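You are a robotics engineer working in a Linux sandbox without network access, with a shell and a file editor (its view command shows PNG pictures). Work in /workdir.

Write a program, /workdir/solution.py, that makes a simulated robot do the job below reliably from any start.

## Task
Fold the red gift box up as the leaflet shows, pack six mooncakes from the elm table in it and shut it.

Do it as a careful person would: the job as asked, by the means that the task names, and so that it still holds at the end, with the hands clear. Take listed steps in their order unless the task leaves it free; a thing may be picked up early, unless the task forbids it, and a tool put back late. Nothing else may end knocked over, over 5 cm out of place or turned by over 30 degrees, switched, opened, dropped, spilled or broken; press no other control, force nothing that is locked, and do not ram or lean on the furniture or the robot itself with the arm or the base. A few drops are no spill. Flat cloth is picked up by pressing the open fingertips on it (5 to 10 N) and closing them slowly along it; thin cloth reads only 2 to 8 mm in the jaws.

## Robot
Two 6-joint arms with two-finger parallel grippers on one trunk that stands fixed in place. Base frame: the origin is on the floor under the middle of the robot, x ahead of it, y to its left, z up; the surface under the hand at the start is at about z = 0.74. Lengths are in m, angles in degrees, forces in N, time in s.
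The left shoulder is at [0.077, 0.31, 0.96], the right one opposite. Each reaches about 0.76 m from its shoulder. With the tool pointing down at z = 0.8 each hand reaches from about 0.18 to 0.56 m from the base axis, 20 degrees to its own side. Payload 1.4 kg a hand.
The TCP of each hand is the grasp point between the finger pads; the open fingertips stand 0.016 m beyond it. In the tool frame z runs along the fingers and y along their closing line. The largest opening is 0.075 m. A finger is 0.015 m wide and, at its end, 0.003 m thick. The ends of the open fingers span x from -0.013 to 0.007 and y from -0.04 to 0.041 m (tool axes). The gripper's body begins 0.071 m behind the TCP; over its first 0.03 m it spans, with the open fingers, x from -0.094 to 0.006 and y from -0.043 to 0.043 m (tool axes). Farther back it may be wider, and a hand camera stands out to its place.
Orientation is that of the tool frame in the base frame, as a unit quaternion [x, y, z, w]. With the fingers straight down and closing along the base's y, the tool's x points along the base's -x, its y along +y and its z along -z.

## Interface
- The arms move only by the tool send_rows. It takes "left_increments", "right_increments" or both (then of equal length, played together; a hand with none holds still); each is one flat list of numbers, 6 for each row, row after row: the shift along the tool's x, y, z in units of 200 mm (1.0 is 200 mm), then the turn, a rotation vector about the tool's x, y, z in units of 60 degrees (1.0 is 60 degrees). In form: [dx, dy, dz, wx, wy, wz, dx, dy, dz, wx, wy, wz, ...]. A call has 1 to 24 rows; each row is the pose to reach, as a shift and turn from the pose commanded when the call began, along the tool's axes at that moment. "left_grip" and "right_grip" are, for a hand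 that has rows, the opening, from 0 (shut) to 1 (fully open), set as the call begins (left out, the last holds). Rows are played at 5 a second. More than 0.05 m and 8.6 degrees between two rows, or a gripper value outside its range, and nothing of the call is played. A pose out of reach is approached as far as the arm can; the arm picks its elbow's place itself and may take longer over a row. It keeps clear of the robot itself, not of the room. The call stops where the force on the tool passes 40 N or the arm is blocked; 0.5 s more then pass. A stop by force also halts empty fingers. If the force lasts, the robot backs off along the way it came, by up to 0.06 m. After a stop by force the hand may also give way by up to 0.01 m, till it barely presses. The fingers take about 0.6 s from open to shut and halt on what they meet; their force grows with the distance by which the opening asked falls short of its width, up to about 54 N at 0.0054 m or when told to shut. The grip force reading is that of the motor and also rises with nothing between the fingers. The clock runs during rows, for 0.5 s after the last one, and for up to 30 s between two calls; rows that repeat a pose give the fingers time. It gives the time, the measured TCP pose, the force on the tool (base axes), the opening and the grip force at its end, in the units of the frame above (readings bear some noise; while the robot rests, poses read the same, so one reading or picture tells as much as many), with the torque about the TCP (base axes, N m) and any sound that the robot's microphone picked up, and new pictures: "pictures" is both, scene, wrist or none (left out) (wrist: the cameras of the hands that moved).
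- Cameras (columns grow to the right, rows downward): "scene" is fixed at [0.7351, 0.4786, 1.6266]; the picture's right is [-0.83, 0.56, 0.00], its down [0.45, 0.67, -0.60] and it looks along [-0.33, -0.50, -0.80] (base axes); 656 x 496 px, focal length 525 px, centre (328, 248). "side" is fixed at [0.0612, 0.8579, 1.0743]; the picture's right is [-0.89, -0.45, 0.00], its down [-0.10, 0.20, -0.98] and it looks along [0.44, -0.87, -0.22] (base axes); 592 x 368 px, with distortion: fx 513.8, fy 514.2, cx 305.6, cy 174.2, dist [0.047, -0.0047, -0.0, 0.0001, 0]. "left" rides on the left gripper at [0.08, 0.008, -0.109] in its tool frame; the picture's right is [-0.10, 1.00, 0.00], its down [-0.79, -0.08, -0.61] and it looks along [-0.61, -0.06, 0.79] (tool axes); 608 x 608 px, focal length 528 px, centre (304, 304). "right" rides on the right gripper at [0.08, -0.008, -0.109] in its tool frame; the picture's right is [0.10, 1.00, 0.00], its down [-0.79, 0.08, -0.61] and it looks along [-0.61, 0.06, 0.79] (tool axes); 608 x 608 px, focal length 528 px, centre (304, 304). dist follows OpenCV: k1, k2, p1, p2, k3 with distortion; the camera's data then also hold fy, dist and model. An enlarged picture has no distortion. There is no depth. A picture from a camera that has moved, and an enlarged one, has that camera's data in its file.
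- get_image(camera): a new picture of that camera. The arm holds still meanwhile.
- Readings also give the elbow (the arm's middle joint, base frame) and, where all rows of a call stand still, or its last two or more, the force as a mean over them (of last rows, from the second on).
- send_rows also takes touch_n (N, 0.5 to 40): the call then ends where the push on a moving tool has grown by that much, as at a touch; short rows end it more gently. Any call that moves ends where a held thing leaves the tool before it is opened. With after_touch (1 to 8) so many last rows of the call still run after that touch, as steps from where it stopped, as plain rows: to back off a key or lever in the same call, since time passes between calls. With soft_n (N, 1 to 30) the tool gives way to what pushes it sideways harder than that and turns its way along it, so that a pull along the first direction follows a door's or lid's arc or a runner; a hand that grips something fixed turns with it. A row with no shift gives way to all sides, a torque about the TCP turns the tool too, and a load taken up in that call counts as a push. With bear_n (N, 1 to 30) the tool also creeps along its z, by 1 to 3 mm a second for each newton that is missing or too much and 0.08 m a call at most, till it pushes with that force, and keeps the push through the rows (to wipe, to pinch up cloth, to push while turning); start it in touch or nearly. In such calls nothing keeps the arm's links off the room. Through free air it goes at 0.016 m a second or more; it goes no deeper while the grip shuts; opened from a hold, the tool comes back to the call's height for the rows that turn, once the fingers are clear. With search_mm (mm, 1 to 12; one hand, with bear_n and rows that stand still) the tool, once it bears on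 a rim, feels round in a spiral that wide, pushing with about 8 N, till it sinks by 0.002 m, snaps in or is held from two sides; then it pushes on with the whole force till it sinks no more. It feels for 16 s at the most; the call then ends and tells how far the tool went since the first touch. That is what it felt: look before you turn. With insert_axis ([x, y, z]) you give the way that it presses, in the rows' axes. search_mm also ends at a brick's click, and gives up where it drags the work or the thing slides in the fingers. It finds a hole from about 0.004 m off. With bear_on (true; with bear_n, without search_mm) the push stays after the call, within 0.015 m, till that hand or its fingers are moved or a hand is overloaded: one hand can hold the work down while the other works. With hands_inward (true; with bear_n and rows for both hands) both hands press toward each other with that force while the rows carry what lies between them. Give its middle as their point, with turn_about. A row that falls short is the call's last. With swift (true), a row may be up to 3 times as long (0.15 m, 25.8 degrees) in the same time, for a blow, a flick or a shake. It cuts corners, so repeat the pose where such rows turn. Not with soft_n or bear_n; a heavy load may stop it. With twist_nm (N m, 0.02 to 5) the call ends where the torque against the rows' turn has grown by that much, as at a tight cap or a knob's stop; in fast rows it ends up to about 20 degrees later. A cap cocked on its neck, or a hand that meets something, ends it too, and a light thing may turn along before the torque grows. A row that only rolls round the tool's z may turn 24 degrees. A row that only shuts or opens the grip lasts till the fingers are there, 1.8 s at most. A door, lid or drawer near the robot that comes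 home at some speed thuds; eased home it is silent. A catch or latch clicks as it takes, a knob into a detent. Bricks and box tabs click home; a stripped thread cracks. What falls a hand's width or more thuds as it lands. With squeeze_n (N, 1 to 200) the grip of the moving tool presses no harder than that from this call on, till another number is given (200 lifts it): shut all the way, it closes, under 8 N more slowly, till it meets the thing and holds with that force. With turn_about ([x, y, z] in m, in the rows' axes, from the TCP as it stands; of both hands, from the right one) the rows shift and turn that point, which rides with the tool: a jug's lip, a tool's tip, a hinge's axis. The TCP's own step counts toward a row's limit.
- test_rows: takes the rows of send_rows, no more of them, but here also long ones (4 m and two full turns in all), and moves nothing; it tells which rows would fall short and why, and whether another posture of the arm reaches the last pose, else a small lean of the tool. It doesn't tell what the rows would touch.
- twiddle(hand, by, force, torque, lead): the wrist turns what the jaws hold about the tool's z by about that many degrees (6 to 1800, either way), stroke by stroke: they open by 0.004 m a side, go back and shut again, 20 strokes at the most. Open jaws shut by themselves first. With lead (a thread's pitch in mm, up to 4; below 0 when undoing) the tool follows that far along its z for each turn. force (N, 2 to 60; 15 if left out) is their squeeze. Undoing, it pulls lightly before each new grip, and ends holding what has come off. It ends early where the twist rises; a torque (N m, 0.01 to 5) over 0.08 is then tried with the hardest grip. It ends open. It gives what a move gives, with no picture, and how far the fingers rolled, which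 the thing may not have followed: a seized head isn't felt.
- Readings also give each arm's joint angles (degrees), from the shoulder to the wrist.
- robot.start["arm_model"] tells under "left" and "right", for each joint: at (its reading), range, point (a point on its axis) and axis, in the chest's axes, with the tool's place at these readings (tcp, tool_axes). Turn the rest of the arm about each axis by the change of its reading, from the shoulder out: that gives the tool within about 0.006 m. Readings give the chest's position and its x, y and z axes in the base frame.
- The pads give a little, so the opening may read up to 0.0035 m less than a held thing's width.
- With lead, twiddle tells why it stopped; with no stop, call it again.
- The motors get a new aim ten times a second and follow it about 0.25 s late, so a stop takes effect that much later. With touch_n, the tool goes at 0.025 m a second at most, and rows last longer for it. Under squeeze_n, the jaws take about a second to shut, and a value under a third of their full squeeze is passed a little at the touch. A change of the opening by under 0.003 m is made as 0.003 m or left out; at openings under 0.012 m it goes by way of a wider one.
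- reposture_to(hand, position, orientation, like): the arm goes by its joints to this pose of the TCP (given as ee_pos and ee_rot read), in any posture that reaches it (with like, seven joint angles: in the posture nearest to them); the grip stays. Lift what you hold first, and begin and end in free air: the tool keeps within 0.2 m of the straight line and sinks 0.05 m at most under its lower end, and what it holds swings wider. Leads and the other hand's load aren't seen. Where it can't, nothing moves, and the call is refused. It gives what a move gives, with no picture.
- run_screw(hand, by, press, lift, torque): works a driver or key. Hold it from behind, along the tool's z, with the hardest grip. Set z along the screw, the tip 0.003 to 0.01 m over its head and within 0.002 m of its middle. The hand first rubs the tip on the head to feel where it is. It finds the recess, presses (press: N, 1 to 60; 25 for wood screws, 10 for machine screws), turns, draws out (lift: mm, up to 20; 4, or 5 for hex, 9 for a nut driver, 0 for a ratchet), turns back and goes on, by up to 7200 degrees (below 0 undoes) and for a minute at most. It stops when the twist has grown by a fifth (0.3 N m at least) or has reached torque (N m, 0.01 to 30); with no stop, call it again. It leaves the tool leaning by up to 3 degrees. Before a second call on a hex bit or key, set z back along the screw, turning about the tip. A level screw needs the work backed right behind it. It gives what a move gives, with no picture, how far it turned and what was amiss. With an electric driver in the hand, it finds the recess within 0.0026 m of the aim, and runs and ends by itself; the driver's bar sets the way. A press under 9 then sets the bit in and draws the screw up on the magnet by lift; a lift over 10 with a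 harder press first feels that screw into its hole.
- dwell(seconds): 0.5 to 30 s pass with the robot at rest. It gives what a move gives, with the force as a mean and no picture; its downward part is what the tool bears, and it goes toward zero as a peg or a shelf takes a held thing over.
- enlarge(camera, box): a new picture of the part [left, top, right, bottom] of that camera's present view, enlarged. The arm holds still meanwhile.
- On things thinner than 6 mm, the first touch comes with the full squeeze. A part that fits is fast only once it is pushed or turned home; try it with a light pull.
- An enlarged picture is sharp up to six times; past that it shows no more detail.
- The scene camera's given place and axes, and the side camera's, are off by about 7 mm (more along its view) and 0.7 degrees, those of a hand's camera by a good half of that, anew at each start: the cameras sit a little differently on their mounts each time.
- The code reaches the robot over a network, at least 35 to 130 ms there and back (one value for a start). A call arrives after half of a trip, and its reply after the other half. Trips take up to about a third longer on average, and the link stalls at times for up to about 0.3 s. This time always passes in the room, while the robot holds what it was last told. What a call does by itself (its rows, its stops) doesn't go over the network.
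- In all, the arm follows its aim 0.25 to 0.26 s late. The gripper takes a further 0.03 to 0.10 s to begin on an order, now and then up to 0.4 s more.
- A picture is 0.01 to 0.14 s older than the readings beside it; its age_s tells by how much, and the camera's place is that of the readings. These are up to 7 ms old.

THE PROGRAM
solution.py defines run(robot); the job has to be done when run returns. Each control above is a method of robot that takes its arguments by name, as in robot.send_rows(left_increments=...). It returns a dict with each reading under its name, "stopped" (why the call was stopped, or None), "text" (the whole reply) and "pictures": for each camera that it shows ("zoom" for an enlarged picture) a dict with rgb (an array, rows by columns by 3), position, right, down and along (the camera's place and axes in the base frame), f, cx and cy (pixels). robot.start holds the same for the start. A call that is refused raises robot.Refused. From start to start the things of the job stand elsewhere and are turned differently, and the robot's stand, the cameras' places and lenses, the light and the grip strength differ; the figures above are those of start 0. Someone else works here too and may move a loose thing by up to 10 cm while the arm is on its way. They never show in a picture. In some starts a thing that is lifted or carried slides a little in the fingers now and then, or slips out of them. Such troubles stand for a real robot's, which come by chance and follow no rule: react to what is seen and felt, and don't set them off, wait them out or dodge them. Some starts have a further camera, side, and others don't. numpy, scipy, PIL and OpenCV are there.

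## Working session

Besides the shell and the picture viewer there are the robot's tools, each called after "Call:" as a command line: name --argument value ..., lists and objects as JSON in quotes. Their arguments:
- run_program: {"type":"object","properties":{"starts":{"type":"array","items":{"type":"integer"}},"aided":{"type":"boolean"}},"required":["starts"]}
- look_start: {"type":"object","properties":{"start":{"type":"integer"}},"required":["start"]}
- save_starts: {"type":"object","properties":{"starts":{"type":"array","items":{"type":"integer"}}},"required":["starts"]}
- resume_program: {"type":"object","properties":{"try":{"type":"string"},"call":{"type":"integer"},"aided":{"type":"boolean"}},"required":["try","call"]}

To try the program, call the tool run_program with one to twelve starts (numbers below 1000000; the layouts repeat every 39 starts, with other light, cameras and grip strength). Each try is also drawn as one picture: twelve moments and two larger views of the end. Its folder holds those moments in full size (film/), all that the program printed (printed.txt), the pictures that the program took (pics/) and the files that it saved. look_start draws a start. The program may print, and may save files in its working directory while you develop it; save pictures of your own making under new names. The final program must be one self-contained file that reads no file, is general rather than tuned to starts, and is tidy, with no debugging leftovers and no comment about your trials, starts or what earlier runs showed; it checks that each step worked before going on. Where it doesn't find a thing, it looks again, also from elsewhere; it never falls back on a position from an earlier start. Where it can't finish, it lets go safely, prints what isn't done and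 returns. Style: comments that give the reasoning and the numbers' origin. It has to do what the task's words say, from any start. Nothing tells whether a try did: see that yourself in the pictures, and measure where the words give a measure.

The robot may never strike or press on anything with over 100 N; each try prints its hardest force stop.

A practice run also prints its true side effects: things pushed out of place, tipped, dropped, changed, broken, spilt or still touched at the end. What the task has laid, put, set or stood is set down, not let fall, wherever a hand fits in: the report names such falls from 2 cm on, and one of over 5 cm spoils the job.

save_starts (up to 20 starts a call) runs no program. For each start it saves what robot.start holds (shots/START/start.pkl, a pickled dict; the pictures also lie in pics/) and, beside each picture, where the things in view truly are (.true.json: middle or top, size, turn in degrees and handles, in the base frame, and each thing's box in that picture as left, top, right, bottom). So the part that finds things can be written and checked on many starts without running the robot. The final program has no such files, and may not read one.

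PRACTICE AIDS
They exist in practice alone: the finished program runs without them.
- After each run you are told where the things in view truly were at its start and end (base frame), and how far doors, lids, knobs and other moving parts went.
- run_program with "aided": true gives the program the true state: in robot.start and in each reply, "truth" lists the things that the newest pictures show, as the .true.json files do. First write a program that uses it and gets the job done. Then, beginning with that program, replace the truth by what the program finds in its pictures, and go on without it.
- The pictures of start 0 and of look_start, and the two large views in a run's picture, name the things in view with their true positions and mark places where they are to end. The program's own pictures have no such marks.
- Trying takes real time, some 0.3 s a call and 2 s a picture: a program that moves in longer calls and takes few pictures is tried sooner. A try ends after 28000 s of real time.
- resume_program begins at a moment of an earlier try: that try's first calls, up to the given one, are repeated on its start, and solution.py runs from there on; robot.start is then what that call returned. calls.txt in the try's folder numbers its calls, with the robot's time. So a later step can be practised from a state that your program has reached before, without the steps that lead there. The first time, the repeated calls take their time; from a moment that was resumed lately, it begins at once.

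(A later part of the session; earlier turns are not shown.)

```bash
cd /workdir; wc -l src/*.py
```

```text
   189 src/1_math.py
   111 src/2_carton.py
    78 src/3_body.py
   574 src/4_sight.py
   518 src/5_cell.py
   967 src/6_steps.py
    83 src/7_main.py
  2520 total
```

```bash
cd /workdir; cat src/5_cell.py
```

```text
# ------------------------------------------------------------------------------------------------
# Moving the arms. Their joints are springs, so a push is asked for by commanding the joints beyond
# where they are to be. A pace is the most that a row may shift, turn, and change a joint.

QUICK, STEADY, SLOW, CREEP = (0.043, 7.6, 20), (0.02, 6.5, 12), (0.011, 5, 4), (0.006, 3, 3)
MOST_ROWS = 24
FULL_SQUEEZE = 200
# The room that a ball should have: the farther from the fingertips, the more an error of angle tells.
NEED = np.r_[np.interp(length(HAND[:, :3]), [0.01, 0.1], [0.002, 0.012]), np.full(len(ARM_RADII), 0.015)]
IS_FINGER, IS_END = (np.pad(flags, (0, len(ARM_RADII))) for flags in (JAW_OF != 0, FINGER_END))
ARMS_APART = 0.04
ALL = slice(None)


def other(side):
    return SIDES[side == "left"]


class Key:
    """A pose of the fingertips in the box frame.

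    With it go the opening, a push (at a point of the tip frame), the carton's shape meanwhile (its
    changed creases and the floor's motion), and the panels that the fingers may touch.
    """

    def __init__(self, T, width=0.0, force=NONE, at=NONE, folds=(), touch=(), floor=np.eye(4)):
        self.T, self.width, self.force, self.at = T, width, np.asarray(force, float), at
        self.folds, self.touch, self.floor = dict(folds), touch, floor

    def but(self, by=NONE, back=0.0, **changes):
        """This key shifted, drawn back along the fingers, or otherwise changed."""
        return Key(**{**vars(self), "T": shift(by) @ self.T @ shift(-back * Z), **changes})

    def slack(self, by=NONE, back=0.0, **changes):
        return self.but(by, back, force=NONE, **changes)


class Batch:
    """Keys side by side as arrays."""

    def __init__(self, keys, folds):
        self.T, self.width, self.force, self.at, self.floor = (
            np.array([getattr(key, name) for key in keys]) for name in ("T", "width", "force", "at", "floor"))
        self.angles = np.array([list({**folds, **key.folds}.values()) for key in keys])
        self.touch = np.array([[name in key.touch for name in NAMES] for key in keys])

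    def from_carton(self, centres, which, balls=ALL, berth=0):
        """For these keys, the least margin of balls (in the box frame) from the panels and the table."""
        margins, berth = [], np.broadcast_to(berth, len(which))
        for part in np.array_split(np.arange(len(which)), len(which) // 100 + 1):
            index, at = which[part], centres[part]
            touch = self.touch[index, :, None]
            gaps = from_panels(self.floor[index, None] @ fold(self.angles[index]), at)
            gaps[touch & IS_FINGER[balls] | touch.any(1, keepdims=True) & IS_END[balls]] = 1
            gaps = np.minimum(gaps.min(1) - berth[part, None], np.where(IS_END[balls], 1, at[..., 2]))
            margins.append(((gaps - RADII[balls]) / NEED[balls]).min(1))
        return np.concatenate(margins)


class Hand:
    """An arm's latest readings, the pose that it has been told, and the joint angles meant by that."""

    def __init__(self, side, chain, start):
        self.side, self.chain = side, chain
        self.sign = np.sign(chain.point[0, 1])
        self.update(start)
        self.anchor()

    def update(self, reply):
        position, quaternion, self.width = (reply[f"{self.side}_{name}"] for name in ("ee_pos", "ee_rot", "width"))
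        self.read = pose(Rotation.from_quat(quaternion).as_matrix(), position)
        q = self.chain.joints(self.read)
        self.q = q if np.isfinite(q).all() else np.array(reply[f"{self.side}_joint angles"])[Chain.USED]

    def anchor(self):
        """Rows are relative, so taking the reading in free air for the command cancels sag and friction."""
        self.command = self.aim = self.q

    def rows(self, path):
        steps = inverse(self.chain.forward(self.command)[0]) @ self.chain.forward(path)[0]
        return np.hstack([steps[:, :3, 3] / 0.2, rotvec(steps) / np.radians(60)]).ravel().tolist()

    def rows_needed(self, a, b, pace):
        T = self.chain.forward(np.linspace(a, b, 9))[0]
        steps = inverse(T[:-1]) @ T[1:]
        sizes = 8 * length(steps[:, :3, 3]).max(), 8 * np.degrees(length(rotvec(steps))).max(), abs(b - a).max()
        return max(1, int(np.ceil(max(np.divide(sizes, pace)))))

    def slack(self, q, command):
        """The margin to the lag at which the arm counts as blocked: 0.14 m or 24 degrees at the tool."""
        lag = inverse(self.chain.forward(q)[0]) @ self.chain.forward(command)[0]
        return np.minimum((0.138 - length(lag[:, :3, 3])) / 0.015, (24 - np.degrees(length(rotvec(lag)))) / 3)

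    def spare(self, q):
        """The margin to the joints' stops; a stretched elbow and a straight wrist are avoided too."""
        spare = np.minimum(q - self.chain.range[:, 0], self.chain.range[:, 1] - q)
        return np.nan_to_num(((spare - [3, 3, 12, 3, 8, 3]) / [12, 12, 25, 12, 12, 12]).min(-1), nan=-9)


class Cell:
    """The robot, and all that it knows of the things before it."""

    def __init__(self, robot):
        self.robot, start = robot, robot.start
        chest = pose(np.transpose(start["chest axes"]), start["chest position"])
        self.hands = {side: Hand(side, Chain(start["arm_model"][side], chest), start) for side in SIDES}
        self.belief, self.room = Belief(), Room()
        views = {name: View(start["pictures"][name], self.hands, name) for name in ("scene", *SIDES)}
        self.mounts = {side: views[side].mount for side in SIDES}
        self.scene = views["scene"]
        self.belief.discover([self.belief.admit(view) for view in views.values()])
        self.clicks, self.goes, self.tried = 0, collections.Counter(), collections.Counter()

    def call(self, name, **arguments):
        try:
            reply = getattr(self.robot, name)(**arguments)
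        except self.robot.Refused as refusal:
            raise Trouble(f"the robot refused a call: {refusal}") from refusal
        for side, hand in self.hands.items():
            if f"{side}_ee_pos" in reply:
                hand.update(reply)
        self.clicks += str(reply.get("heard")).count("click")
        return reply

    def wait(self, seconds):
        self.call("dwell", seconds=seconds)

    # -- Between the box frame and the joints

    def tip(self, side):
        """Where the fingertips truly are, in the box frame."""
        hand, belief = self.hands[side], self.belief
        T = hand.chain.forward(hand.q + belief.joint_errors(hand, hand.q))[0]
        return inverse(belief.box) @ nudge(belief[side, "base"]) @ T @ TIP

    def centres(self, side, q, width):
        """The true centres of an arm's balls at joint readings."""
        hand = self.hands[side]
        centres = body_centres(hand.chain, q + self.belief.joint_errors(hand, q), width)
        return apply(nudge(self.belief[side, "base"]), centres)

    def joints(self, side, batch, box, which=ALL):
        """The joint readings at keys, and the commands that also give their pushes."""
        hand = self.hands[side]
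        W = inverse(nudge(self.belief[side, "base"])) @ box @ batch.T[which]
        q = hand.chain.joints(W @ inverse(TIP))
        _, points, axes = hand.chain.forward(q)
        levers = cross(axes, apply(W, batch.at[which])[:, None] - points)
        q = q - self.belief.joint_errors(hand, q)
        return q, q + np.degrees((levers * rotate(box, batch.force[which])[:, None]).sum(-1) / STIFFNESS)

    def commands(self, side, keys):
        return self.joints(side, Batch(keys, self.belief.folds), self.belief.box)[1]

    def clearance(self, side, batch, which, box, q, command, cakes, berth=0):
        """The least margin from all things at each of these keys, and the balls that the robot checks.

        A berth is further room to keep in passing, as a panel may stand some degrees off.
        """
        centres = self.centres(side, q, batch.width[which])
        aimed = body_centres(self.hands[side].chain, command, batch.width[which])
        margins = [batch.from_carton(apply(inverse(box), centres), which, berth=berth),
                   ((from_trunk(aimed[:, :-4]) - RADII[:-4] - 0.006) / 0.02).min(1),
                   (length(aimed[:, len(HAND) - 1, None] - aimed[:, -3:]).min(1) - 0.08) / 0.03,  # camera to upper arm
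                   ((from_cakes(centres, cakes) - RADII - np.reshape(berth, (-1, 1)) / 2) / (NEED + 0.002)).min(1),
                   self.room.margin(centres)]
        return np.min(margins, 0), aimed

    # -- Rows

    def path(self, ends, pace):
        """Joint angles row by row, for one hand or both, through the same number of ends each."""
        paths = {side: [self.hands[side].command] for side in ends}
        for stage in zip(*ends.values()):
            count = max(self.hands[side].rows_needed(paths[side][-1], q, pace) for side, q in zip(ends, stage))
            for side, q in zip(ends, stage):
                paths[side] += list(np.linspace(paths[side][-1], q, count + 1)[1:])
        return {side: np.array(path[1:]) for side, path in paths.items()}

    def send(self, paths, options):
        """One call of rows. Gives the number of rows that are done."""
        rows = {f"{side}_increments": self.hands[side].rows(path) for side, path in paths.items()}
        reply = self.call("send_rows", **rows, **options)
        short = " ".join(text for name, text in reply.items() if "out of reach" in name)
        by = re.search(r"take that pose.*short by ([\d.]+) m and ([\d.]+) deg", short)
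        if by and float(by[1]) < 0.005 and float(by[2]) < 5:
            short = ""
        row = re.search(r"row (\d+)", reply["stopped"] or short)
        done = int(row[1]) - 1 if row else min(map(len, paths.values()))
        for side, path in paths.items() if done else ():
            self.hands[side].command = self.hands[side].aim = path[done - 1]
        if reply["stopped"]:
            # Any stop takes the push out of both hands.
            for hand in self.hands.values():
                hand.command = hand.q
        if short or reply["stopped"] and "left the tool" not in reply["stopped"]:
            raise Trouble(short or reply["stopped"])
        return done

    def play(self, paths, grips, holding=False, **options):
        """Play joint paths. Jaws that only slide off the card stop a call too; then it is taken up again."""
        options.update({f"{side}_grip": min(width / JAWS, 1.0) for side, width in grips.items()})
        for _ in range(12):
            count = min(map(len, paths.values()))
            done = self.send({side: path[:MOST_ROWS] for side, path in paths.items()}, options)
            if done == count:
                return
            paths = {side: path[done:] for side, path in paths.items()}
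            if done < MOST_ROWS:
                if holding:
                    raise Trouble("what was held has left the jaws")
                pushing = {side: [hand.aim] * (count - done) for side, hand in self.hands.items()
                           if abs(hand.aim - hand.command).max() > 1}
                paths = self.path({**pushing, **paths}, QUICK)
        raise Trouble("a move was stopped again and again")

    def both(self, keys, pace=SLOW, hold=0, grips=(), **options):
        """Lead hands through keys, as many for each, and stay for some rows at the last."""
        self.belief.suspect(name for side in keys for key in keys[side] for name in key.folds)
        ends = {side: self.commands(side, keys[side]) for side in keys}
        if not all(np.isfinite(q).all() for q in ends.values()):
            raise Trouble("a pose is out of reach")
        paths = {side: np.vstack([path] + [path[-1]] * hold) for side, path in self.path(ends, pace).items()}
        self.play(paths, dict(grips), **options)

    def do(self, side, *keys, pace=STEADY, grip=None, **options):
        self.both({side: keys}, pace, grips={} if grip is None else {side: grip}, **options)

    def land(self, side, key):
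        """Set the fingertips down before they push, or they would swing aside in the air."""
        self.do(side, key.slack(0.005 * Z), key.slack(-0.007 * Z), key, pace=SLOW)

    def pinch(self, side, key, thickness=CARD, squeeze=FULL_SQUEEZE):
        self.do(side, key, pace=CREEP, grip=0, squeeze_n=squeeze, hold=3 if squeeze == FULL_SQUEEZE else 8)
        self.check_grip(side, thickness)

    def check_grip(self, side, thickness=CARD):
        """The pads give, so a held thing reads somewhat thinner than it is."""
        if not max(0.3 * thickness, thickness - 0.009) < self.hands[side].width < thickness + 0.005:
            raise Trouble(f"the {side} jaws don't hold what they should")

    def let_go(self, side, key, width=0.026):
        self.do(side, key.slack(), grip=width, squeeze_n=FULL_SQUEEZE, hold=2)
        self.do(side, key.slack(back=0.05))

    # -- Through free air

    def route(self, side, key):
        """Rows to a key: straight by the joints where that is clear, else over the top or by the lookout."""
        hand, here, rival = self.hands[side], self.tip(side), self.hands[other(side)]
        width, box = max(hand.width, key.width), self.belief.box
        there = body_centres(rival.chain, np.array([rival.q, rival.command]), rival.width)
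        best = -np.inf, None
        for cost, height, aside in sorted((h + 0.15 * a, h, a) for h in (0, 0.08, 0.13, 0.19, 0.25) for a in (0, 1)):
            if best[0] > 0.8 - cost - 0.01:
                break
            stops = [Key(T).but(Z * (height - T[2, 3])) if height > T[2, 3] else None for T in (here, key.T)]
            stops = [stop for stop in (stops[0], aside and self.lookouts(side)[0], stops[1], key) if stop]
            ends = self.commands(side, stops)
            if not np.isfinite(ends[-1]).all():
                raise Trouble("a pose is out of reach")
            ends = {side: np.vstack([ends[:-1][hand.spare(ends[:-1]) > -0.2], ends[-1]])}
            probes = self.path(ends, (0.02, 10, 20))[side]
            probes = probes[1:-2] if len(probes) > 3 else probes[-1:]
            tips = (inverse(box) @ hand.chain.forward(probes)[0] @ TIP)[:, :3, 3]
            berth = np.clip(0.4 * cdist(tips, [here[:3, 3], key.T[:3, 3]]).min(1) - 0.006, 0, 0.02)
            margins, aimed = self.clearance(side, Batch([Key(key.T, width)], self.belief.folds), np.zeros(len(probes), int),
                                            box, probes, probes, self.room.all_cakes(box), berth)
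            score = min(margins.min(), between(aimed, there) / ARMS_APART, 0.8) - cost
            if score > best[0]:
                best = score, ends
        return self.path(best[1], QUICK)[side]

    def travel(self, keys):
        """Bring hands to keys in free air: together where they keep apart, else in the given order."""
        keys = {side: key for side, key in keys.items() if abs(self.hands[side].width - key.width) > 0.004
                or not abs(self.commands(side, [key]) - self.hands[side].command).max() < 1.5}
        paths = {side: self.route(side, key) for side, key in keys.items()}
        if not paths:
            return
        count = max(map(len, paths.values())) + 1
        paths = {side: np.pad(path, ((0, count - len(path)), (0, 0)), "edge") for side, path in paths.items()}
        if len(paths) == 2:
            gaps = list(map(between, *(body_centres(self.hands[side].chain, paths[side], JAWS) for side in SIDES)))
            if min(gaps) < min(2 * ARMS_APART, gaps[0], gaps[-1]) - 0.005:
                for side, key in keys.items():
                    self.travel({side: key})
                return
        self.play(paths, {side: key.width for side, key in keys.items()}, squeeze_n=FULL_SQUEEZE)
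        for side in keys:
            self.hands[side].anchor()

    def back_off(self):
        """After any trouble: take the push away, open the jaws, and draw the fingers out the way they point."""
        for hand in self.hands.values():
            hand.aim = hand.command
        for side in sorted(SIDES, key=lambda side: -self.tip(side)[2, 3]):
            here = Key(self.tip(side))
            if here.T[2, 3] > 0.2:
                continue
            with contextlib.suppress(Trouble):
                self.do(side, here, grip=max(self.hands[side].width + 0.008, 0.024), squeeze_n=FULL_SQUEEZE, hold=2)
            for away in (here.but(back=0.06), here.but(0.06 * Z)):
                with contextlib.suppress(Trouble):
                    self.do(side, away)
                    self.hands[side].anchor()
                    break

    # -- Looking

    def picture(self, camera):
        return View(self.call("get_image", camera=camera)["pictures"][camera], self.hands, camera)

    def close_up(self):
        """The scene camera's view of the carton and a hand's breadth around it."""
        camera = self.belief.camera(self.scene)[0]
        pixels = self.scene.project(camera, apply(self.belief.motions()[RIM_PANEL], RIM_AT))
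        margin = 0.06 * self.scene.f / length(camera[:3, 3] - self.belief.box[:3, 3])
        box = np.r_[np.maximum(pixels.min(0) - margin, 0), np.minimum(pixels.max(0) + margin, self.scene.size)]
        if min(box[2:] - box[:2]) < 60:
            return self.picture("scene")
        return View(self.call("enlarge", camera="scene", box=box.tolist())["pictures"]["zoom"], self.hands, "scene")

    def gaze(self, side, position, roll=0):
        """The key with the fingertips at a place, and the box in the part of the picture that they leave free."""
        mount, box = inverse(TIP) @ self.mounts[side], self.belief.box
        own, eye = aim(rotate(mount, [0, -0.33, 1]), rotate(mount, Y)), position
        for _ in range(3):
            T = pose(aim(apply(box, 0.04 * Y) - eye, Z) @ turn(Z, roll) @ own.T, position)
            eye = apply(T, mount[:3, 3])
        return Key(inverse(box) @ T, JAWS)

    def roomiest(self, side, keys, bonus=None):
        """Keys in free air, best first; those that touch something are left out."""
        batch, box = Batch(keys, self.belief.folds), self.belief.box
        q = self.joints(side, batch, box)[0]
        spare = self.hands[side].spare(q)
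        which = np.flatnonzero(spare > 0)
        if not len(which):
            return []
        margins, centres = self.clearance(side, batch, which, box, q[which], q[which], self.room.all_cakes(box))
        margins = np.minimum(np.minimum(margins / 2, spare[which]), 1)
        return [keys[which[k]] for k in np.argsort(-margins - (bonus(centres) if bonus else 0), kind="stable")
                if margins[k] > 0.2]

    def lookouts(self, side, rival=None):
        """Places by the arm's own shoulder from which it sees the box, clear of what the other arm will sweep."""
        box, sign = self.belief.box, self.hands[side].sign
        keys = [self.gaze(side, np.array([x, sign * y, z]))
                for z, x, y in grid((0.98, 1.05), (0.26, 0.32, 0.21), (0.25, 0.33, 0.18, 0.41))]
        eye = self.scene.given[:3, 3]
        sights = unit(apply(box, grid((-0.12, 0.12), (-0.14, 0, 0.14, 0.26), [0.02])) - eye)

        def bonus(centres):
            """The arm shouldn't hide the box from the scene camera either."""
            offsets = length(cross(sights[:, None, None], centres[:, COARSE] - eye))
            gaps = [between(arm, rival) for arm in centres] if rival is not None else 1
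            return (offsets > RADII[COARSE] + 0.015).all(-1).mean(0) + 2 * np.minimum(np.divide(gaps, 2 * ARMS_APART), 1)

        return self.roomiest(side, keys, bonus) or keys

    def look(self):
        """Stand back and find the box, its creases and a cake to pack; from other places too if need be."""
        found = False
        for attempt in range(4):
            lookouts = {side: self.lookouts(side) for side in sorted(SIDES, key=lambda side: -self.tip(side)[2, 3])}
            self.travel({side: keys[attempt * 3 % len(keys)] for side, keys in lookouts.items()})
            views = [self.picture("scene") if attempt else self.close_up()] + [self.picture(side) for side in SIDES]
            trial = copy.deepcopy(self.belief)
            if trial.follow([trial.admit(view) for view in views]) > 0.5 - 0.05 * attempt:
                self.belief, found = trial, True
                for view in views:
                    self.room.notice(self.belief, view)
                if self.room.loose or len(self.room.packed) == len(SPOTS):
                    break
        if not found:
            raise Trouble("the box can't be found")

    def glance(self, side):
        """From close by, correct the hand's place against the box, and notice if someone has moved it."""
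        view = self.belief.admit(self.picture(side))
        self.belief.loosen(0.002, 0.5)
        seen, due = self.belief.adjust(view, 0.012)
        if seen < 0.35 * due - 4:
            raise Trouble("the box isn't where it was")
        return view

    def calibrate(self):
        """Look at the flat blank from differently turned wrists, which shows each joint's true zero."""
        for _ in range(3):
            self.travel({side: self.lookouts(side)[0] for side in SIDES})
            self.belief = belief = Belief()
            views = [belief.admit(self.picture(name)) for name in ("scene", *SIDES)]
            if belief.discover(views) < 0.35:
                continue
            first = belief.admit(self.close_up())
            belief.adjust(first, 0.05)
            for side in SIDES:
                box, sign = belief.box, self.hands[side].sign
                for azimuth, tilt, roll in ((-80, 35, 0), (-5, 35, -35), (-40, 55, 40)):
                    keys = [self.gaze(side, box[:3, 3] - distance * heading(sign * (azimuth + a), tilt + t), sign * (roll + r))
                            for distance, a, t, r in grid((0.23, 0.29), (0, -20, 20), (0, -12, 12), (0, -25, 25))]
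                    for key in self.roomiest(side, keys)[:1]:
                        self.travel({side: key})
                        views.append(self.picture(side))
                self.travel({side: self.lookouts(side)[0]})
            # The pictures only fit together if nobody has moved the blank meanwhile.
            last = belief.admit(self.close_up())
            before, after = (np.divide(*np.sum(belief.support([view]), 1) + [0, 1]) for view in (first, last))
            if after < 0.7 * before:
                continue
            for side in SIDES:
                own = [view for view in views if view.hand and view.hand.side == side]
                belief.see_fingertips(own)
                for view in own:
                    belief.adjust(belief.admit(view), 0.05)
            self.room.survey(belief, views)
            for view in views[:3]:
                self.room.notice(belief, view)
            return
        raise Trouble("the flat box can't be found")


# ------------------------------------------------------------------------------------------------
# Choosing how to do a step. A task spans a grid of ways; each way is a list of keys, and its score
# is its least margin from joint stops and from things (1 is ample, 0 touches) less a cost.

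Way = collections.namedtuple("Way", "score task side how swept")


class Task:
    sides, grid = SIDES, []
    helper = None               # what the other hand does meanwhile
    together = [(ALL, ALL)]     # which keys of the two fall in the same time
    place = (0.41, 0.01, 172)   # where both wrists reach round the box best, for this step and the next ones

    def __init__(self, cell):
        self.cell, self.name = cell, type(self).__name__

    @property
    def folds(self):
        return self.cell.belief.folds

    def keys(self, *how):
        raise NotImplementedError

    def cost(self, *how):
        return 0.0

    def obstacles(self, box):
        return self.cell.room.all_cakes(box)

    def drafts(self):
        """What holds wherever the box stands: the ways' keys, their costs, and how the hand fits the carton."""
        hows = list(itertools.product(*self.grid))
        batch = Batch([key for how in hows for key in self.keys(*how)], self.folds)
        balls, index = COARSE[COARSE < len(HAND)], np.arange(len(batch.T))
        centres = hand_centres(batch.T, batch.width)
        fit = batch.from_carton(centres[:, balls], index, balls)
        return (hows, batch, index.reshape(len(hows), -1), fit.reshape(len(hows), -1).min(1),
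                np.array([self.cost(*how) for how in hows]), centres[:, BULK])

    def ways(self, box, side, count, rival=None):
        """The best few ways for a hand, if need be beside the other arm; one that has failed counts for less."""
        cell, hand, (hows, batch, index, fit, costs, bulk) = self.cell, self.cell.hands[side], self.drafts
        q, command = cell.joints(side, batch, box)
        # A fingertip can't land beside the table.
        landing = np.where(batch.T[:, 2, 3] < 0.008, apply(box, batch.T[:, :3, 3])[:, 0] - cell.room.edge, 1)
        reach = np.min([hand.spare(q), hand.spare(command), (landing - batch.width / 4) / 0.015], 0)
        hard = (reach > -1) & (length(batch.force) > 9)
        reach[hard] = np.minimum(reach[hard], hand.slack(q[hard], command[hard]))
        margins = rough = np.minimum(reach[index].min(1), fit)
        if rival is not None:
            gaps = cdist(apply(box, bulk).reshape(-1, 3), rival[:, 0, COARSE].mean(0)) - GIRTH[COARSE]
            gaps = (gaps.min(1).reshape(len(hows), -1, len(BULK)) - GIRTH[BULK]).min((1, 2))
            rough = np.minimum(margins, gaps / (2.5 * ARMS_APART))
        costs = costs + [0.25 * cell.tried[self.name, side, how] for how in hows]
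        best = [k for k in np.argsort(costs - np.minimum(rough, 1) - 0.02 * np.minimum(rough, 3))[:count]
                if margins[k] > -1]
        if not best:
            return []
        which = index[best].ravel()
        clear, aimed = cell.clearance(side, batch, which, box, q[which], command[which], self.obstacles(box))
        margins = np.minimum(margins[best], clear.reshape(len(best), -1).min(1))
        scores = np.minimum(margins, 1) + 0.02 * np.minimum(margins, 3) - costs[best]
        swept = np.concatenate([aimed, body_centres(hand.chain, q[which], batch.width[which])], 1)
        swept = swept.reshape(len(best), -1, 2, len(RADII), 3)
        return [Way(scores[k], self, side, hows[best[k]], swept[k]) for k in np.argsort(-scores)]

    def plan(self, box, count=40):
        """The best score with the box at a pose, the way that has it, and the helper's way."""
        best = -9, None, None
        for side in self.sides:
            ways = [way for way in self.ways(box, side, count) if way.score > best[0]]
            if ways and not self.helper:
                best = ways[0].score, ways[0], None
            elif ways:
                aids = self.helper.ways(box, other(side), count, ways[0].swept[self.together[0][0]])
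                for way, aid in itertools.product(ways[:8], aids):
                    if min(way.score, aid.score) > best[0]:
                        gap = min(between(way.swept[own], aid.swept[its]) for own, its in self.together)
                        score = min(way.score, aid.score, gap / ARMS_APART)
                        best = max(best, (score, way, aid), key=lambda plan: plan[0])
        return best

    def approach(self, way, aid):
        """Bring the hands to their first keys, let the helper take hold, and give the keys as now seen."""
        cell, idle = self.cell, other(way.side)
        cell.travel({idle: self.helper.keys(*aid.how)[0] if aid else cell.lookouts(idle, way.swept)[0],
                     way.side: self.keys(*way.how)[0]})
        if aid:
            cell.glance(aid.side)
            self.helper.take_hold(aid)
        cell.glance(way.side)
        return self.keys(*way.how)
```

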